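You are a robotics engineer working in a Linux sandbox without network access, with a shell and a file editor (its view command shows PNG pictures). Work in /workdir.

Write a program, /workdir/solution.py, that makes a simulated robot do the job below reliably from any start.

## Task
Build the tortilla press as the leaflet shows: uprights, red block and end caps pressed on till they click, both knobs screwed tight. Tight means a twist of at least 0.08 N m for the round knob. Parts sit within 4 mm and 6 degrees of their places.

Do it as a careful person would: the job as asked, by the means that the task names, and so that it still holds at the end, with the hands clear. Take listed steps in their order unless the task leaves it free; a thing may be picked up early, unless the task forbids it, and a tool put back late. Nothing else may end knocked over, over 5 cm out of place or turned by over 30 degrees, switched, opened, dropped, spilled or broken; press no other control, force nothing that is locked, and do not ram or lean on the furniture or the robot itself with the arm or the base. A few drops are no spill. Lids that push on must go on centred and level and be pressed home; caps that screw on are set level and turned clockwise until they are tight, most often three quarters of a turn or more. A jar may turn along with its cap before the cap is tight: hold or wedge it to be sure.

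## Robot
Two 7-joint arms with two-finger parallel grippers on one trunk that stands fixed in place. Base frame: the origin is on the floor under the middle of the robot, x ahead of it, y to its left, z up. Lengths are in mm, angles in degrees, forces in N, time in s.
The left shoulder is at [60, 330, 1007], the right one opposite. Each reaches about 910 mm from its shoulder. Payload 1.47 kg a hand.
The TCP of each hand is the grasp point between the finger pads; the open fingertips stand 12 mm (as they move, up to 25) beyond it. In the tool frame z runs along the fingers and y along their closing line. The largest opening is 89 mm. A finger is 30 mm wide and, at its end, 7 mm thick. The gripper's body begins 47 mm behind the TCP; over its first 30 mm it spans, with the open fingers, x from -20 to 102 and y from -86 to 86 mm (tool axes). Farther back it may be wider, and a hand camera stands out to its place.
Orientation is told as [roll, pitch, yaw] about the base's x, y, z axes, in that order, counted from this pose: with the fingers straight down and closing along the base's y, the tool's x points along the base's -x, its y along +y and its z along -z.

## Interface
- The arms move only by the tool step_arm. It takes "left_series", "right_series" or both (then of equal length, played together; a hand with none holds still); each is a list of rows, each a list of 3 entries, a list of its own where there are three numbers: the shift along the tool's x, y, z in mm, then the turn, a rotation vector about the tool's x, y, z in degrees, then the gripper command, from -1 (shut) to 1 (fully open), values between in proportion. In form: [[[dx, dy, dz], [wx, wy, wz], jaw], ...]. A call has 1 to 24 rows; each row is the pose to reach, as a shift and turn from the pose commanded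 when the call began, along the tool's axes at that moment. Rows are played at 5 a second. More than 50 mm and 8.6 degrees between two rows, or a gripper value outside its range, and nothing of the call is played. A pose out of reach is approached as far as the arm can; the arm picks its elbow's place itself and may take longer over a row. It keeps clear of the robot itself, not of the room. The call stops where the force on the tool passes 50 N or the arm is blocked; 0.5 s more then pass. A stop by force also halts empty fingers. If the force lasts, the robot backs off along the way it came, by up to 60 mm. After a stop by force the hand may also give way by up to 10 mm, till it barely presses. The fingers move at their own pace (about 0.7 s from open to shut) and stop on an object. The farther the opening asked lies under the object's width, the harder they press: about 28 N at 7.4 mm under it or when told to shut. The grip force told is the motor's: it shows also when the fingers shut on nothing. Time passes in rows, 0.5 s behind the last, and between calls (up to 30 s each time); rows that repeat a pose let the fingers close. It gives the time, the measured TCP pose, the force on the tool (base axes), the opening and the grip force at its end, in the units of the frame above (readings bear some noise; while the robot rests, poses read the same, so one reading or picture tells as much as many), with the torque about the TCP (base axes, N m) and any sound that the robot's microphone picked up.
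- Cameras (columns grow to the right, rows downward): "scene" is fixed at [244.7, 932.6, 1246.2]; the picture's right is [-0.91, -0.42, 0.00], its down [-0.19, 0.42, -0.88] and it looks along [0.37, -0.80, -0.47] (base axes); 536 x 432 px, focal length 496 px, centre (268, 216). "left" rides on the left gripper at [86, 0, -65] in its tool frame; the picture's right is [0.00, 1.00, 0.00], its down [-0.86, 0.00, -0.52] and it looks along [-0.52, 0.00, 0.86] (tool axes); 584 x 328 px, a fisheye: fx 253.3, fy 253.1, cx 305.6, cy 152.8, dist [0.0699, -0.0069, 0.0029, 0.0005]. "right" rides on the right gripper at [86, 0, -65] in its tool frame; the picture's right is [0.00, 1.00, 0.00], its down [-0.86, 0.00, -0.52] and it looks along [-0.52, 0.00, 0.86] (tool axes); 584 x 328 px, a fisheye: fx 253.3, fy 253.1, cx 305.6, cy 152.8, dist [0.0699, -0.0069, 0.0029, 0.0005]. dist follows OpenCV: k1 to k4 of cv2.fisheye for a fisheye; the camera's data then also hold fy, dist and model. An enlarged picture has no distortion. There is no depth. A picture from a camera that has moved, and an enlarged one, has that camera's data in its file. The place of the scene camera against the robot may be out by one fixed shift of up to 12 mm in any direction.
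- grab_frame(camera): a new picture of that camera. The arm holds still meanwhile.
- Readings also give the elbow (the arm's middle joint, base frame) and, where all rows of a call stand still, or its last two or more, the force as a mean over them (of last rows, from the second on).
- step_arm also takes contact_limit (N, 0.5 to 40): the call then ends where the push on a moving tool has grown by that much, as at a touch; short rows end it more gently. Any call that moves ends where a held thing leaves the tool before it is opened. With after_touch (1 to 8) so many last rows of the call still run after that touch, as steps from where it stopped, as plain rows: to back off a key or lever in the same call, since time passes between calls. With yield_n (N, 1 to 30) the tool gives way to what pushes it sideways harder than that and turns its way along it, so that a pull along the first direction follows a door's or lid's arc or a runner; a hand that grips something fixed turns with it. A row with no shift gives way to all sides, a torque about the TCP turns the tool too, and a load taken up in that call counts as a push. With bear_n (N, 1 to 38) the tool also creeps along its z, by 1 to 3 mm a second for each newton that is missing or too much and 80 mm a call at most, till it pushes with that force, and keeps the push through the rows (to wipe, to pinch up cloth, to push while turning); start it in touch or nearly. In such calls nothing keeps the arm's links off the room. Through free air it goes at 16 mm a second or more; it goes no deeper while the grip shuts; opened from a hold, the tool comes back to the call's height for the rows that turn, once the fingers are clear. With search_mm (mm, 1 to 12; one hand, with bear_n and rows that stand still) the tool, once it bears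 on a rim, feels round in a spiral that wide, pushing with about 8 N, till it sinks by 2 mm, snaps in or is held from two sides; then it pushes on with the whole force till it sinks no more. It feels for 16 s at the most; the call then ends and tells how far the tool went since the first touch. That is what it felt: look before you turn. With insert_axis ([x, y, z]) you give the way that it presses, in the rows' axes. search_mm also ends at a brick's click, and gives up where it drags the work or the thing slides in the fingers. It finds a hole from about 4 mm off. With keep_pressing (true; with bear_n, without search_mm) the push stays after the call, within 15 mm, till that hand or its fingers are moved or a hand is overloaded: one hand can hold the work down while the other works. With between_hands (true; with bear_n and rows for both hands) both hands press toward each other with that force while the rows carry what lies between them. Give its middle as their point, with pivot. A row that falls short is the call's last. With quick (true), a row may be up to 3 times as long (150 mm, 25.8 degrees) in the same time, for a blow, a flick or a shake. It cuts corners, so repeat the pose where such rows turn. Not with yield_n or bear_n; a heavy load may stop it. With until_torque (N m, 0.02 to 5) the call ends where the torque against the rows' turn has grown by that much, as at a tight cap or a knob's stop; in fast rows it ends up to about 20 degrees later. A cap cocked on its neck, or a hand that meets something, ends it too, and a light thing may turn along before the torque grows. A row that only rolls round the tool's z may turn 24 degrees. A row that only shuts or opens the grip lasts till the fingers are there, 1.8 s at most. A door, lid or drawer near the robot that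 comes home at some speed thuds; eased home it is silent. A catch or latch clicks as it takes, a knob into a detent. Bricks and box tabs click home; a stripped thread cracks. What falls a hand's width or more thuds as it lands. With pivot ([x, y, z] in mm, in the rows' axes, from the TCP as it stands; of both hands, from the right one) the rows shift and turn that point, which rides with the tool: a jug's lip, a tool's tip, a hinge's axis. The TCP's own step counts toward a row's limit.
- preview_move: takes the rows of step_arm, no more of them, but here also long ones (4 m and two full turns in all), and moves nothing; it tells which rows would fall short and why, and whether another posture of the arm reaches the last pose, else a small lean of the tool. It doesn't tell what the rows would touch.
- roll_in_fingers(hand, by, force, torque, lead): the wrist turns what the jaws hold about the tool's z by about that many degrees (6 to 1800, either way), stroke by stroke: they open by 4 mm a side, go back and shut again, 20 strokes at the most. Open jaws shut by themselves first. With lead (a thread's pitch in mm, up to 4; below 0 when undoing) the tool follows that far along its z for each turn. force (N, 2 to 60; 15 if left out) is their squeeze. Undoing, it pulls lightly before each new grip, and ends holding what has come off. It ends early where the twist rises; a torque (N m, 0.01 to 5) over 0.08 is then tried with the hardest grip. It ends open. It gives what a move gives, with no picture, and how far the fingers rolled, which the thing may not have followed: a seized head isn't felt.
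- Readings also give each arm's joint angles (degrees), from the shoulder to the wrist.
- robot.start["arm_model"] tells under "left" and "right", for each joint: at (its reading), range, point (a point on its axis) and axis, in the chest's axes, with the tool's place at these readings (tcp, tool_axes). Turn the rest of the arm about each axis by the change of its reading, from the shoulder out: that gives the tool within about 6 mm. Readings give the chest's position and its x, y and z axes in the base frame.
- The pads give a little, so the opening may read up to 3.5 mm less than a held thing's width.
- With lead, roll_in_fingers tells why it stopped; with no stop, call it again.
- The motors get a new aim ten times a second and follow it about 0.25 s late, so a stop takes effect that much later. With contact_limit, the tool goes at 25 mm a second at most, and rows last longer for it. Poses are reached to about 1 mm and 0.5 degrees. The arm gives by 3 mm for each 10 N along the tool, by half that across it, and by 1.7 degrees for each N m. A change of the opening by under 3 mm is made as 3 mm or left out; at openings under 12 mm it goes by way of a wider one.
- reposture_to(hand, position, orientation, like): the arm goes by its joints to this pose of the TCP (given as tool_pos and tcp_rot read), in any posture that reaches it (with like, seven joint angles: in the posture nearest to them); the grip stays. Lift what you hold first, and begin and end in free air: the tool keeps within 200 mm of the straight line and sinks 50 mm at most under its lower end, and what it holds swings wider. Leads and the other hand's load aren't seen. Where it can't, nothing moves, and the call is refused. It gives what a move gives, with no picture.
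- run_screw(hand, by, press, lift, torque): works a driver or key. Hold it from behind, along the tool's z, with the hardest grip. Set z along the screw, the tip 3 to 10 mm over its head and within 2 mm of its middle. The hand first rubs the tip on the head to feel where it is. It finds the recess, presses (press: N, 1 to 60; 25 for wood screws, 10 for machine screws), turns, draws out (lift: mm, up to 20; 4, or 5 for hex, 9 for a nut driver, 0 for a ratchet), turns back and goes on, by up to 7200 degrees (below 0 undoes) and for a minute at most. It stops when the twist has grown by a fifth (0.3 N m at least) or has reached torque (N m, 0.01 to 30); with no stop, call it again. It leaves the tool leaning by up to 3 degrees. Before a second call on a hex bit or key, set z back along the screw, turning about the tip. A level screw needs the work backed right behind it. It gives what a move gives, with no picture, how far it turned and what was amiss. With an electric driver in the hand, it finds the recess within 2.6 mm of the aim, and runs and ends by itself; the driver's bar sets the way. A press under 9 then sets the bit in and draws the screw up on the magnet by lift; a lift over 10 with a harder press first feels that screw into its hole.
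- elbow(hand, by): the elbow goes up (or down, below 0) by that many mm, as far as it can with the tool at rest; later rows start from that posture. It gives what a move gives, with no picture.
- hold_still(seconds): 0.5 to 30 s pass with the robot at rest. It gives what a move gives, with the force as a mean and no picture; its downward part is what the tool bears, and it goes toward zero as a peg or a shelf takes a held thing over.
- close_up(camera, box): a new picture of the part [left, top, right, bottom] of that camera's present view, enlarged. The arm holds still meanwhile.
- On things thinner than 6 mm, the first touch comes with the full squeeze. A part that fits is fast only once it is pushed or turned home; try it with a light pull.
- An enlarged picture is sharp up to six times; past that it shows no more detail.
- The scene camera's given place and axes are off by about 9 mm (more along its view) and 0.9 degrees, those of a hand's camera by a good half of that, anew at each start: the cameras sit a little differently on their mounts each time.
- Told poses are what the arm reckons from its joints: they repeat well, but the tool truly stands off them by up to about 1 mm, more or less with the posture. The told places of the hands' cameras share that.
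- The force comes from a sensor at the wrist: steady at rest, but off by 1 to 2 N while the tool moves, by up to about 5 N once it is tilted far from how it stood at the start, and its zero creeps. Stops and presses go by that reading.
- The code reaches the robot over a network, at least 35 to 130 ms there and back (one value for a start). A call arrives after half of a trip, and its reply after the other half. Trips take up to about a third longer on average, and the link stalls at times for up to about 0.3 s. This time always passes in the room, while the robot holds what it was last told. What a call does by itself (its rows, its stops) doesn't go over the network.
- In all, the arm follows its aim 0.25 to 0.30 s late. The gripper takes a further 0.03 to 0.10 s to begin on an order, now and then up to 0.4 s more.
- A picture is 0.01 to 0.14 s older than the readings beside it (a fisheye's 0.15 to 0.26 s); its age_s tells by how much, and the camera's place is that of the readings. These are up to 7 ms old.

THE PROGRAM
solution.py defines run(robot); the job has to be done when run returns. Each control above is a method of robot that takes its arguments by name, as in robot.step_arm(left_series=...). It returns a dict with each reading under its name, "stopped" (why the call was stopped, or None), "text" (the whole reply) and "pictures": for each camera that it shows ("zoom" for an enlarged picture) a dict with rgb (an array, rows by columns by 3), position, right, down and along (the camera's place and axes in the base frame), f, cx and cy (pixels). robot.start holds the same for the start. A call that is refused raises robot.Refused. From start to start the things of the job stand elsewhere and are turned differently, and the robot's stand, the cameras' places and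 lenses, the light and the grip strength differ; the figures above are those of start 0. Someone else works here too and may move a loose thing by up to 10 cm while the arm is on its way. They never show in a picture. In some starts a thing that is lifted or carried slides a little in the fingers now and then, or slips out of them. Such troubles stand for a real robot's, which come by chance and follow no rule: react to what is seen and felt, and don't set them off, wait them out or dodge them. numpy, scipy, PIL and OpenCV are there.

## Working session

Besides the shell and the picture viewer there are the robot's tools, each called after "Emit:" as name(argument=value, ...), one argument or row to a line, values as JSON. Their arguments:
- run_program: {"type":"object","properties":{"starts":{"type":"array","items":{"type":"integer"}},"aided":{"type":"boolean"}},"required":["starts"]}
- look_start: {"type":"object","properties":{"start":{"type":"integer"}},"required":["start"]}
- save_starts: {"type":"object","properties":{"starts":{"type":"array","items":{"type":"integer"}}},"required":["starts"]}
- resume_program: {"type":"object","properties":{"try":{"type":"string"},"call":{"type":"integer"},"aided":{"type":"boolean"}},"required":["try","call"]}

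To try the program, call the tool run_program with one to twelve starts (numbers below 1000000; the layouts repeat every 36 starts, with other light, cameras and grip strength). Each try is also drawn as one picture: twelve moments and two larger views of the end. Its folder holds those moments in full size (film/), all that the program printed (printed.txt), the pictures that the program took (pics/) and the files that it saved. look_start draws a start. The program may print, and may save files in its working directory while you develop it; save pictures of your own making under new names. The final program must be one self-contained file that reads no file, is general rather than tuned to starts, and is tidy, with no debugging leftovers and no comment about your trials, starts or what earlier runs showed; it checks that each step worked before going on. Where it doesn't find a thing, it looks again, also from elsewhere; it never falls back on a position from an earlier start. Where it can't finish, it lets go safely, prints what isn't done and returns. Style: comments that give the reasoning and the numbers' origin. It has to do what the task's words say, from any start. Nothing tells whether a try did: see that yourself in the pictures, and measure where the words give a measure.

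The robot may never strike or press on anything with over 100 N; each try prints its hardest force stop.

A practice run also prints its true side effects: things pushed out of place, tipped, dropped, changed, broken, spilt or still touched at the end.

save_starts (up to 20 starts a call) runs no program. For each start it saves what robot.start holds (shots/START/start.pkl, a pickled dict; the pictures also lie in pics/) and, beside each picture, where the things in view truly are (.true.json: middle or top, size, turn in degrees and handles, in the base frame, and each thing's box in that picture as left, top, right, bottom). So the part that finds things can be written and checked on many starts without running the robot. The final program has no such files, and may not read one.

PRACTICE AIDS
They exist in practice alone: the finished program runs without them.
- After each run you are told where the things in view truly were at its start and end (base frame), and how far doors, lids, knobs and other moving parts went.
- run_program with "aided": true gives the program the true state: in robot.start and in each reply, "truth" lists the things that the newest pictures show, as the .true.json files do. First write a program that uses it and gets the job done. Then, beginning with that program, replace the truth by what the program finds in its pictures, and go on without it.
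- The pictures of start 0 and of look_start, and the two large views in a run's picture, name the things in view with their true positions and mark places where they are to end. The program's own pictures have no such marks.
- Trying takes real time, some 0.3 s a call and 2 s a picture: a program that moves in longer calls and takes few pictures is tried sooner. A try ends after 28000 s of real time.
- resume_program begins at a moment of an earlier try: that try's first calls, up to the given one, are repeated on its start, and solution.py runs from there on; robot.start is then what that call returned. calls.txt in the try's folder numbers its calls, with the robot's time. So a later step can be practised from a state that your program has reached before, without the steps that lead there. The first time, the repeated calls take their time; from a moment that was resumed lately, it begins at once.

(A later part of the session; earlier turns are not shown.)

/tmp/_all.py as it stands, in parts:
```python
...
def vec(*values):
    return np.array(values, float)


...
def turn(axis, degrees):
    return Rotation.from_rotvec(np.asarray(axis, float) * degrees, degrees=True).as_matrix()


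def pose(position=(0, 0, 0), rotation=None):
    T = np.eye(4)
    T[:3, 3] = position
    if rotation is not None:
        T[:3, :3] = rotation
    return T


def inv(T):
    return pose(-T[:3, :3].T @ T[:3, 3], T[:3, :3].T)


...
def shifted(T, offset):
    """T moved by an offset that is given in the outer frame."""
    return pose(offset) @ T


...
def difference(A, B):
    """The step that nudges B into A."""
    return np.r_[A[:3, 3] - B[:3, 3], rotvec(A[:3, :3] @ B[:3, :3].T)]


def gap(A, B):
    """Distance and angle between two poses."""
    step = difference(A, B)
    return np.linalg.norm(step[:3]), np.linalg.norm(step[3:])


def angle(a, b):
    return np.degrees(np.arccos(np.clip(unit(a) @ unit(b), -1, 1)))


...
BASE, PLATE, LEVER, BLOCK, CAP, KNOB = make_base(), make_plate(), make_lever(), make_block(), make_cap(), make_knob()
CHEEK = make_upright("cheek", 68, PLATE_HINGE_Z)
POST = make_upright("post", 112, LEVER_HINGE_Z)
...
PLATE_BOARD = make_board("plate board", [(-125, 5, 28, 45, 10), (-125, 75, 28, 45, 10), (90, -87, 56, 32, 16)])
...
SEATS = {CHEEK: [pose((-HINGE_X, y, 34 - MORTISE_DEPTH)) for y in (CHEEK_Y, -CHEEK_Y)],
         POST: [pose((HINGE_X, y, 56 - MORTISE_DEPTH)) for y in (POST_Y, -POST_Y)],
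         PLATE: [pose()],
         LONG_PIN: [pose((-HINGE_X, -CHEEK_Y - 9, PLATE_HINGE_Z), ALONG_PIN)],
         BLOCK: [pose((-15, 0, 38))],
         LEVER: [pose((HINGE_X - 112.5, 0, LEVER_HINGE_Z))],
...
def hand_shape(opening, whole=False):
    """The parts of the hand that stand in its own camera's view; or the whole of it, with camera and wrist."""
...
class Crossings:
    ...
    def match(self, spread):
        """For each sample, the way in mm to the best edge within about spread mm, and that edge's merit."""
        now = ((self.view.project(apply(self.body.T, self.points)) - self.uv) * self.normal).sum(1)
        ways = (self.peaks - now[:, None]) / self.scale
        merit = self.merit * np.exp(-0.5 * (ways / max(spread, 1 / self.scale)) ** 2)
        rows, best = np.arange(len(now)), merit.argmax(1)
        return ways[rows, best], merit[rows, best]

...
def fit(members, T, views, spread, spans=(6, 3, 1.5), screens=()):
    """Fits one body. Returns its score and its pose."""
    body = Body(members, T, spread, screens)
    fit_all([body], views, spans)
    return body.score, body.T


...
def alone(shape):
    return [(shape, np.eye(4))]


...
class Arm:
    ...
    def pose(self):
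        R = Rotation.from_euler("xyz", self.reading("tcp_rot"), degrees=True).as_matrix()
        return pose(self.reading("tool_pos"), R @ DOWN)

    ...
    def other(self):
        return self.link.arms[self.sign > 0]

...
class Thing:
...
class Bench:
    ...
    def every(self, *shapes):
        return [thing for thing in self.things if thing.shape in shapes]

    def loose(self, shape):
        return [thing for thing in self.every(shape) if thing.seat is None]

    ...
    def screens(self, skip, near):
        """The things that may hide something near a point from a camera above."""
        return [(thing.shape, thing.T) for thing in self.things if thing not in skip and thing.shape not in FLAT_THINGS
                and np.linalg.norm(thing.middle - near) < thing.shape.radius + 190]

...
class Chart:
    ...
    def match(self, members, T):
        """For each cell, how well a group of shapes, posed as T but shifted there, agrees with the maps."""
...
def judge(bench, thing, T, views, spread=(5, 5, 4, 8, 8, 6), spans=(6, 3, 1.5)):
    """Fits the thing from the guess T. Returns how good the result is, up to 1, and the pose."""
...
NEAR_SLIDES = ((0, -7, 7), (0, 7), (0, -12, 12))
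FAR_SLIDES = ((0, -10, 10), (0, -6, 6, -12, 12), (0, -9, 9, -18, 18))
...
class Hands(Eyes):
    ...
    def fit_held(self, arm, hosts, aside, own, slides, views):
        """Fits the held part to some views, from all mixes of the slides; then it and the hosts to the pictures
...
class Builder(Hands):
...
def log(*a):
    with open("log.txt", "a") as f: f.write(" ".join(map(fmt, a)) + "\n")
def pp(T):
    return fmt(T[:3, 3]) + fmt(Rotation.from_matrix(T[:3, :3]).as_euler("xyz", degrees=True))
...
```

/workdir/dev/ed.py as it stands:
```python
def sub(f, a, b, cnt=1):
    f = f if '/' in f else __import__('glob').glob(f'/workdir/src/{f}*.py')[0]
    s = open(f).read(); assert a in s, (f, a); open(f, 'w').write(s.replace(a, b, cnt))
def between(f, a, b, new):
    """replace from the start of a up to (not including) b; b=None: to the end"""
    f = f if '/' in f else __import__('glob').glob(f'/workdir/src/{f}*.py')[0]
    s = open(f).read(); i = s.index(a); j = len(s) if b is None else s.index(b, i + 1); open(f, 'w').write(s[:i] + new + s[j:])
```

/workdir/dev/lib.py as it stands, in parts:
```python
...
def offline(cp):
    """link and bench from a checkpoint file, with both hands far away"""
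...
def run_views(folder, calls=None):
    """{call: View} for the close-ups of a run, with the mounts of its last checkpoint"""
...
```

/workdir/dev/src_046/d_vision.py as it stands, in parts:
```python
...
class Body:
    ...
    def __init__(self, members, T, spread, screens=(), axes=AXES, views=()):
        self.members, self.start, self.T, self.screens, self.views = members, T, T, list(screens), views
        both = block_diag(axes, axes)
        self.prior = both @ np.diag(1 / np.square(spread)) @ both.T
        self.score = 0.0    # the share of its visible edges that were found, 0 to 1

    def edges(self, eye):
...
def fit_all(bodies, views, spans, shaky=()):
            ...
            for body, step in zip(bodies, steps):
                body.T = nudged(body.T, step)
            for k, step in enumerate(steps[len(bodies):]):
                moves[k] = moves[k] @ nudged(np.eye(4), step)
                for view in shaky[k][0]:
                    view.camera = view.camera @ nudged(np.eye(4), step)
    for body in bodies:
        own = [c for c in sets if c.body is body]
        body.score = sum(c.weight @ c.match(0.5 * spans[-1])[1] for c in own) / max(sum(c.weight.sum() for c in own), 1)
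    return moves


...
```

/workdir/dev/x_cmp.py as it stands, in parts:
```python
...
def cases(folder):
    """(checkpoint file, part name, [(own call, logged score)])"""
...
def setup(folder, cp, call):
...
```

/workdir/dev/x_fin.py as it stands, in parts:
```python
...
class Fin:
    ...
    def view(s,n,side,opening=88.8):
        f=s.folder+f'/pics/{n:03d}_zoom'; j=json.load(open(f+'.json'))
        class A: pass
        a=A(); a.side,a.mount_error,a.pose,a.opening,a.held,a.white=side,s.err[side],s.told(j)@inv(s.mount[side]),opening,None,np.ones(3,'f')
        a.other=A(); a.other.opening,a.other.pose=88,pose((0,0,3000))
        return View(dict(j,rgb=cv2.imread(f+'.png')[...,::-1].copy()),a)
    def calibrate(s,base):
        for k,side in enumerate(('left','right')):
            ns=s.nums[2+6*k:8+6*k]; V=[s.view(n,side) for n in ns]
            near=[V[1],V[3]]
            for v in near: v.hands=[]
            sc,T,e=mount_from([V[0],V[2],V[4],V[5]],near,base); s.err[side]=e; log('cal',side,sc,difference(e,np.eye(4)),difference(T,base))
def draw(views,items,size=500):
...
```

```bash
cd /workdir && cat > dev/x_k.py <<'E'
exec(open('/workdir/dev/x_fin.py').read())
F=Fin('046',733365); F.err=pickle.load(open('/tmp/err733365.pkl','rb'))
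bench=Bench(); bench.table=740.
def add(shape,T,seat=None):
    t=Thing(shape,T); t.seat=seat; bench.things.append(t); return t
press=pose((558,-22,774),turn(Z,-90)); add(BASE,press,np.eye(4))
for sh in (CHEEK,POST,PLATE,LEVER,BLOCK):
    for s in SEATS[sh]: add(sh,press@s,s)
add(PLATE_BOARD,pose((640,335,750),turn(Z,-90)))
knob=add(KNOB,pose((800,255,750)))
b=Builder(F.link,bench)
for side in ('left','right'):
    V=[F.view(1675,side),F.view(1679,side,45)]
    log(side,'upright',*[(q,pp(T)) for q,T in [judge(bench,knob,knob.T,V,(3,3,2,3,3,3),(5,2.5,1.5))]])
    tool=V[1].tool@pose((0,0,36)); R=turn(Y,-28)
    for sg in (1,-1):
        T0=pose(vec(800,255,775)-turn(Z,7.7)@turn(Y,sg*28)@(25*Z),turn(Z,7.7)@turn(Y,sg*28))
        log(side,'tilted',sg,angle(T0[:3,2],-tool[:3,2]),*[(q,pp(T)) for q,T in [judge(bench,knob,T0,V,(3,3,2,3,3,3),(5,2.5,1.5))]])
class FA:
    def look(s,*a): return copy.copy(s.view)
rows=[]
for na,no in ((1689,1690),(1694,1695),(1699,1700),(1704,1705)):
    arm=FA(); arm.other=FA(); arm.view=F.view(no,'left',30); arm.other.view=F.view(na,'right'); arm.pose=arm.view.tool; arm.width=30; arm.held=knob
    arm.other.view.hands[1]=(hand_shape(30,True),arm.pose)
    if na==1689: g=inv(arm.pose)@shifted(press@SEATS[KNOB][1],63*Z)
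    arm.in_hand=g; aside,own=[arm.other.view],[arm.view]; hosts=bench.every(LEVER); knob.T=arm.pose@g
    for name,sl,vs in (('near',NEAR_SLIDES,aside),('far',FAR_SLIDES,aside+own),('far27',((0,-10,10),(0,-6,6,-12,12),(0,-9,9,-18,18,-27,27)),aside+own)):
        _l=log; log=lambda *a:None
        part,host=b.fit_held(arm,hosts,aside,own,sl,vs); log=_l
        T=part.T@part.members[0][1]; log(na,name,part.score,difference(inv(arm.pose)@T,g),host.score,'tilt',angle(T[:3,2],Z))
    rows.append(draw(aside+own,[(KNOB,T)],400))
Image=__import__('PIL.Image').Image; Image.fromarray(np.vstack([np.hstack(rows[:2]),np.hstack(rows[2:])])).save('/tmp/a.png')
E
python3 dev/x_k.py; grep -h -A2 "^plan knob" runs/04[245]_start*/log.txt | grep "pick fit" | awk '{print $3}' | sort -n | tr '\n' ' '
```

```text
left upright (0.73 [800.8 258.8 747][2.8 -2.7 -0.6])
left tilted 1 58.24 (0.47 [790.7 256.3 751.6][-2.7 19.9 -0.8])
left tilted -1 2.37 (0.60 [806.7 260.3 751.6][2.8 -16.1 12.8])
right upright (0.60 [799.1 255.4 732.6][-2.2 0.7 0.3])
right tilted 1 58.22 (0.59 [792.6 254.6 736.3][-4.5 14.9 -0.8])
right tilted -1 2.37 (0.49 [809.7 258.2 738.4][3.8 -23.2 0.6])
1689 near 0.81 [-8.9 -2.1 0.8 -2.1 -20.6 -0.3] 0.80 tilt 20.70
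1689 far 0.74 [-8.2 -2.6 2 -1.3 -17.3 -0.3] 0.80 tilt 17.33
1689 far27 0.74 [-8.2 -2.6 2 -1.3 -17.3 -0.3] 0.80 tilt 17.33
1694 near 0.84 [-9.2 -1.7 0.9 -3.6 -21.6 -0.7] 0.80 tilt 7.12
1694 far 0.66 [-5.7 -3 1.2 -0.4 -13.4 0] 0.81 tilt 1.81
1694 far27 0.66 [-5.7 -3 1.2 -0.4 -13.4 0] 0.81 tilt 1.81
1699 near 0.62 [-2.6 -1.9 1.5 0.7 -9.5 0.1] 0.79 tilt 12.02
1699 far 0.65 [-8.1 -1.8 0 -0.6 -17.2 -0.1] 0.80 tilt 4.21
1699 far27 0.65 [-8.1 -1.8 0 -0.6 -17.2 -0.1] 0.80 tilt 4.21
1704 near 0.80 [-8.3 -1.7 0.3 -2.9 -20.6 -0.5] 0.80 tilt 10.87
1704 far 0.69 [0.1 -0.2 -9.7 -1.2 -23.7 0] 0.81 tilt 13.76
1704 far27 0.69 [0.1 -0.2 -9.7 -1.2 -23.7 0] 0.81 tilt 13.76
0.52 0.77 0.77 0.81 0.81 0.82 0.82 0.83 0.84 0.84 0.84 0.84 0.84 0.85 0.85 0.85 0.85 0.85 0.85 0.86 0.86 0.86 0.87 0.87 0.88 0.88 0.88 0.89 0.89 0.90 0.90 0.90 0.91 0.91 0.91 0.93 0.93 0.93 0.94 0.94 0.94 0.94 0.95 0.95 0.96 0.96 0.96 
```

View /tmp/a.png

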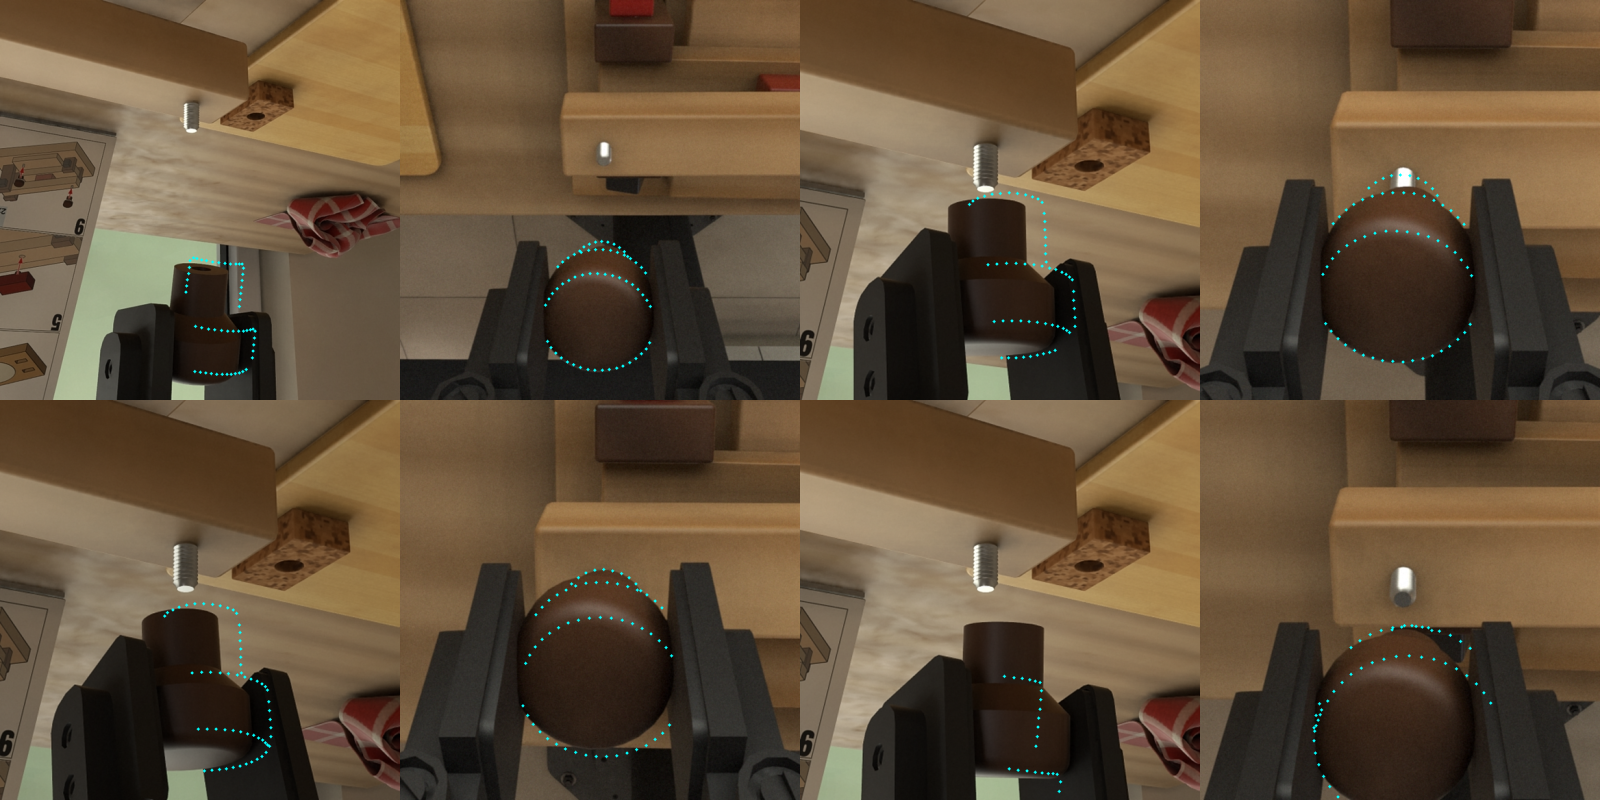

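```bash
cd /workdir && python3 - <<'E'
exec(open('dev/ed.py').read())
sub('d','''        body.score = sum(c.weight @ c.match(0.5 * spans[-1])[1] for c in own) / max(sum(c.weight.sum() for c in own), 1)
''','''        body.found = sum(c.weight @ c.match(0.5 * spans[-1])[1] for c in own)
        body.score = body.found / max(sum(c.weight.sum() for c in own), 1)
''')
sub('d','''        self.score = 0.0    # the share of its visible edges that were found, 0 to 1
''','''        self.found = 0.0    # how many of its edge samples were found in the pictures, by their weights
        self.score = 0.0    # their share of the visible ones, 0 to 1
''')
E
cat > dev/x_cmp4.py <<'E'
__name__='x'
exec(open('/workdir/dev/x_cmp.py').read())
todo=[('T','045_start53',843),('T','045_start53',853),('T','045_start53',965),('T','044_start48',812),('T','044_start800732',489),('T','042_start60',889),('?','042_start73',1378),('?','042_start73',1395),
('?','042_start94',1011),('?','042_start94',1051),('?','042_start90',870),('?','045_start41',815),('F','045_start41',1309),('F','044_start46',1111),('F','044_start48',457),('T','044_start46',654)]
for tag,run,call in todo[int(sys.argv[1])::2]:
    folder='/workdir/runs/'+run
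    cp=[c for c,n,cs in cases(folder) if call in [x[0] for x in cs]][0]
    b,arm,hosts,watched=setup(folder,cp,call); aside,own=[arm.other.look()],[arm.look()]; g=arm.in_hand; out=[]
    _l=log; log=lambda *a:None
    for sl,vs in ((NEAR_SLIDES,aside),(FAR_SLIDES,aside+own)):
        part,host=b.fit_held(arm,hosts,aside,own,sl,vs); d=difference(inv(arm.pose)@part.T@part.members[0][1],g)
        out.append('%.2f %3.0f [%.0f %.0f %.0f]'%(part.score,part.found,d[0],d[2],d[4]))
    log=_l; print(tag,run,arm.held.shape.name,call,' | '.join(out),flush=True)
E
(timeout 400 python3 dev/x_cmp4.py 0 > /tmp/c0.txt 2>&1 & timeout 400 python3 dev/x_cmp4.py 1 > /tmp/c1.txt 2>&1; wait); cat /tmp/c0.txt /tmp/c1.txt | sort
cat > dev/x_s.py <<'E'
exec(open('/workdir/dev/x_fin.py').read())
def world(press,yawp):
    bench=Bench(); bench.table=740.
    def add(shape,T,seat=None):
        t=Thing(shape,T); t.seat=seat; bench.things.append(t); return t
    add(BASE,press,np.eye(4))
    for sh in (CHEEK,POST,PLATE,LEVER,BLOCK):
        for s in SEATS[sh]: add(sh,press@s,s)
    return bench
F=Fin('046',388844); F.calibrate(pose((649,-14,774),turn(Z,37))); bench=world(pose((575,-21,774),turn(Z,-86)),0)
up=pose((535,-72,788+3))
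for side in ('left','right'):
    V=[F.view(n,side,39) for n in (1595,1598)]
    for scr in ([],bench.screens([],up[:3,3])):
        s,T=fit(alone(KNOB),up,V,(2,2,3,.3,.3,.1),screens=scr); log('388844',side,len(scr),s,difference(T,up))
F=Fin('046',733365); F.err=pickle.load(open('/tmp/err733365.pkl','rb')); press=pose((558,-22,774),turn(Z,-90)); bench=world(press,0); up=shifted(press@SEATS[KNOB][1],3*Z)
for side in ('left','right'):
    V=[F.view(n,side,39) for n in (1720,1723)]
    for scr in ([],bench.screens([],up[:3,3])):
        s,T=fit(alone(KNOB),up,V,(2,2,3,.3,.3,.1),screens=scr); log('bare stud',side,len(scr),s,difference(T,up))
import re
for folder in sorted(glob.glob('/workdir/runs/04[45]_start*')):
    num=lambda f:int(os.path.basename(f).split('_')[1]); out=[]
    calls=[int(l.split()[0]) for l in open(folder+'/views.txt')]
    for cp in sorted(glob.glob(folder+'/cp_*knob_set.json')):
        m=min(x for x in map(num,glob.glob(folder+'/ov_*_screw.jpg')) if x>num(cp)); V=list(run_views(folder,set([c for c in calls if c<=m][-2:])).values())
        link,bench=offline(cp); knob=min(bench.loose(KNOB),key=lambda k:-k.T[2,3]); up=pose(np.r_[knob.T[:2,3],knob.T[2,3]-3])
        r=[fit(alone(KNOB),up,V,(2,2,3,.3,.3,.1),screens=scr) for scr in ([],bench.screens([knob],knob.middle))]
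        out.append('%.2f>%.2f (%.1f)'%(r[0][0],r[1][0],gap(r[0][1],r[1][1])[0]))
    print(folder[14:],*out)
E
python3 dev/x_s.py
```

```text
? 042_start73 knob 1378 0.89  37 [-1 -4 -11] | 0.88  37 [-1 -4 -11]
? 042_start73 knob 1395 0.90  31 [0 -4 -10] | 0.90  31 [0 -4 -9]
? 042_start90 lever 870 0.92  75 [-1 -4 1] | 0.93  74 [-1 -3 1]
? 042_start94 knob 1011 0.65  28 [-11 2 -16] | 0.90  39 [-7 -6 -27]
? 042_start94 knob 1051 0.32  14 [2 3 -13] | 0.83  27 [-0 -2 -4]
? 045_start41 long pin 815 0.81 139 [-2 1 2] | 0.81 137 [-2 1 2]
F 044_start46 knob 1111 0.88  74 [-2 1 0] | 0.94  26 [-2 -5 -18]
F 044_start48 post 457 0.93 101 [-2 2 -2] | 0.89  78 [3 9 -3]
F 045_start41 knob 1309 0.81  52 [1 -2 -1] | 0.89  24 [1 -10 -20]
T 042_start60 lever 889 0.56  79 [4 9 -2] | 0.89 126 [2 1 -3]
T 044_start46 plate 654 0.63 139 [1 -1 -1] | 0.65 140 [-0 0 -1]
T 044_start48 lever 812 0.52  65 [10 -1 -1] | 0.87  99 [0 -5 1]
T 044_start800732 cheek 489 0.89  93 [2 -1 -1] | 0.92  93 [1 -2 -1]
T 045_start53 long pin 843 0.77 126 [-4 3 10] | 0.81 139 [-0 3 10]
T 045_start53 long pin 853 0.78 128 [-7 3 10] | 0.82 142 [0 2 10]
T 045_start53 long pin 965 0.44  69 [2 3 -4] | 0.79 137 [-11 -3 -4]
cal left 0.93 [-2.1 -0.7 -2.3 0.1 0 1] [0 -0.8 0.5 0 0 -0.2]
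cal right 0.88 [2.3 7.4 1.4 -0.4 -0.2 0] [0.5 -0.7 0.2 0 0 -0.1]
388844 left 0 0.40 [-1.6 -1.8 -1.3 0 0 0]
388844 left 8 0.92 [-1.7 -1.8 -1.3 0 0 0]
388844 right 0 0.13 [1.2 0.7 2.1 0 0 0]
388844 right 8 0.19 [0.5 0.5 1.2 0 0 0]
bare stud left 0 0.38 [-0.4 -9.8 -12.4 0.1 0 0]
bare stud left 8 0.35 [-0.2 -10.4 -13.8 0.1 0 0]
bare stud right 0 0.40 [-1 -9.8 -12.5 0.2 -0.1 0]
bare stud right 8 0.39 [-1 -10.1 -12.9 0.1 -0.1 0]
044_start130 0.75>0.88 (0.1) 0.83>0.83 (0.0)
044_start166 0.68>0.86 (0.1) 0.84>0.84 (0.0)
044_start39 0.63>0.90 (0.1) 0.84>0.84 (0.0)
044_start46 0.70>0.87 (0.1) 0.88>0.88 (0.0)
044_start48 0.77>0.89 (0.0) 0.88>0.88 (0.0)
044_start52 0.65>0.92 (0.1) 0.87>0.87 (0.0)
044_start800732 0.67>0.87 (0.1) 0.84>0.84 (0.0)
044_start87 0.72>0.91 (0.1) 0.87>0.87 (0.0)
045_start166 0.67>0.87 (0.3) 0.87>0.87 (0.0)
045_start202 0.78>0.88 (0.2) 0.86>0.86 (0.0)
045_start41 0.81>0.85 (0.0) 0.89>0.89 (0.0)
045_start53
045_start59 0.79>0.89 (0.1) 0.89>0.89 (0.0)
045_start75 0.71>0.85 (0.1) 0.86>0.86 (0.0)
045_start84
045_start88 0.84>0.87 (0.0) 0.87>0.87 (0.0)
```

```bash
cd /workdir; ls; ls dev | head -100; wc -l src/*; diff -rq src dev/src_046; cmp solution.py dev/final_046.py
```

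```text
dev
pics
runs
shots
solution.py
src
start0
build.py
cp_0245_k26.json
debug.py
ed.py
ends.py
final_039.py
final_040.py
final_041pre.py
final_042pre.py
final_043.py
final_046.py
leaf0.png
leaf1.png
lg
lib.py
lib0.py
lint.py
low_rep.py
m1.py
m2.py
m3.py
m4.py
m5.py
measure.py
mont.py
pics.py
sheet.py
src_035
src_036
src_039
src_040
src_042
src_043
src_044
src_045
src_046
st.py
t_apart.py
t_base.py
t_cal.py
t_col.py
t_find.py
t_fing.py
t_fing2.py
t_k26.py
t_k26b.py
t_k62.py
t_knobroom.py
t_plan.py
t_replay.py
t_smoke.py
t_survey.py
truth.py
wrap.py
x1.py
x10.py
x11.py
x12.py
x2.py
x3.py
x4.py
x5.py
x9.py
x_cmp.py
x_cmp2.py
x_cmp3.py
x_cmp4.py
x_fin.py
x_k.py
x_pin.py
x_s.py
   101 src/a_geom.py
   125 src/b_shape.py
   251 src/c_parts.py
   235 src/d_vision.py
   281 src/e_arm.py
   196 src/f_bench.py
   313 src/g_plan.py
   297 src/h_find.py
   723 src/i_hands.py
    99 src/j_base.py
   298 src/k_job.py
  2919 total
Files src/d_vision.py and dev/src_046/d_vision.py differ
```

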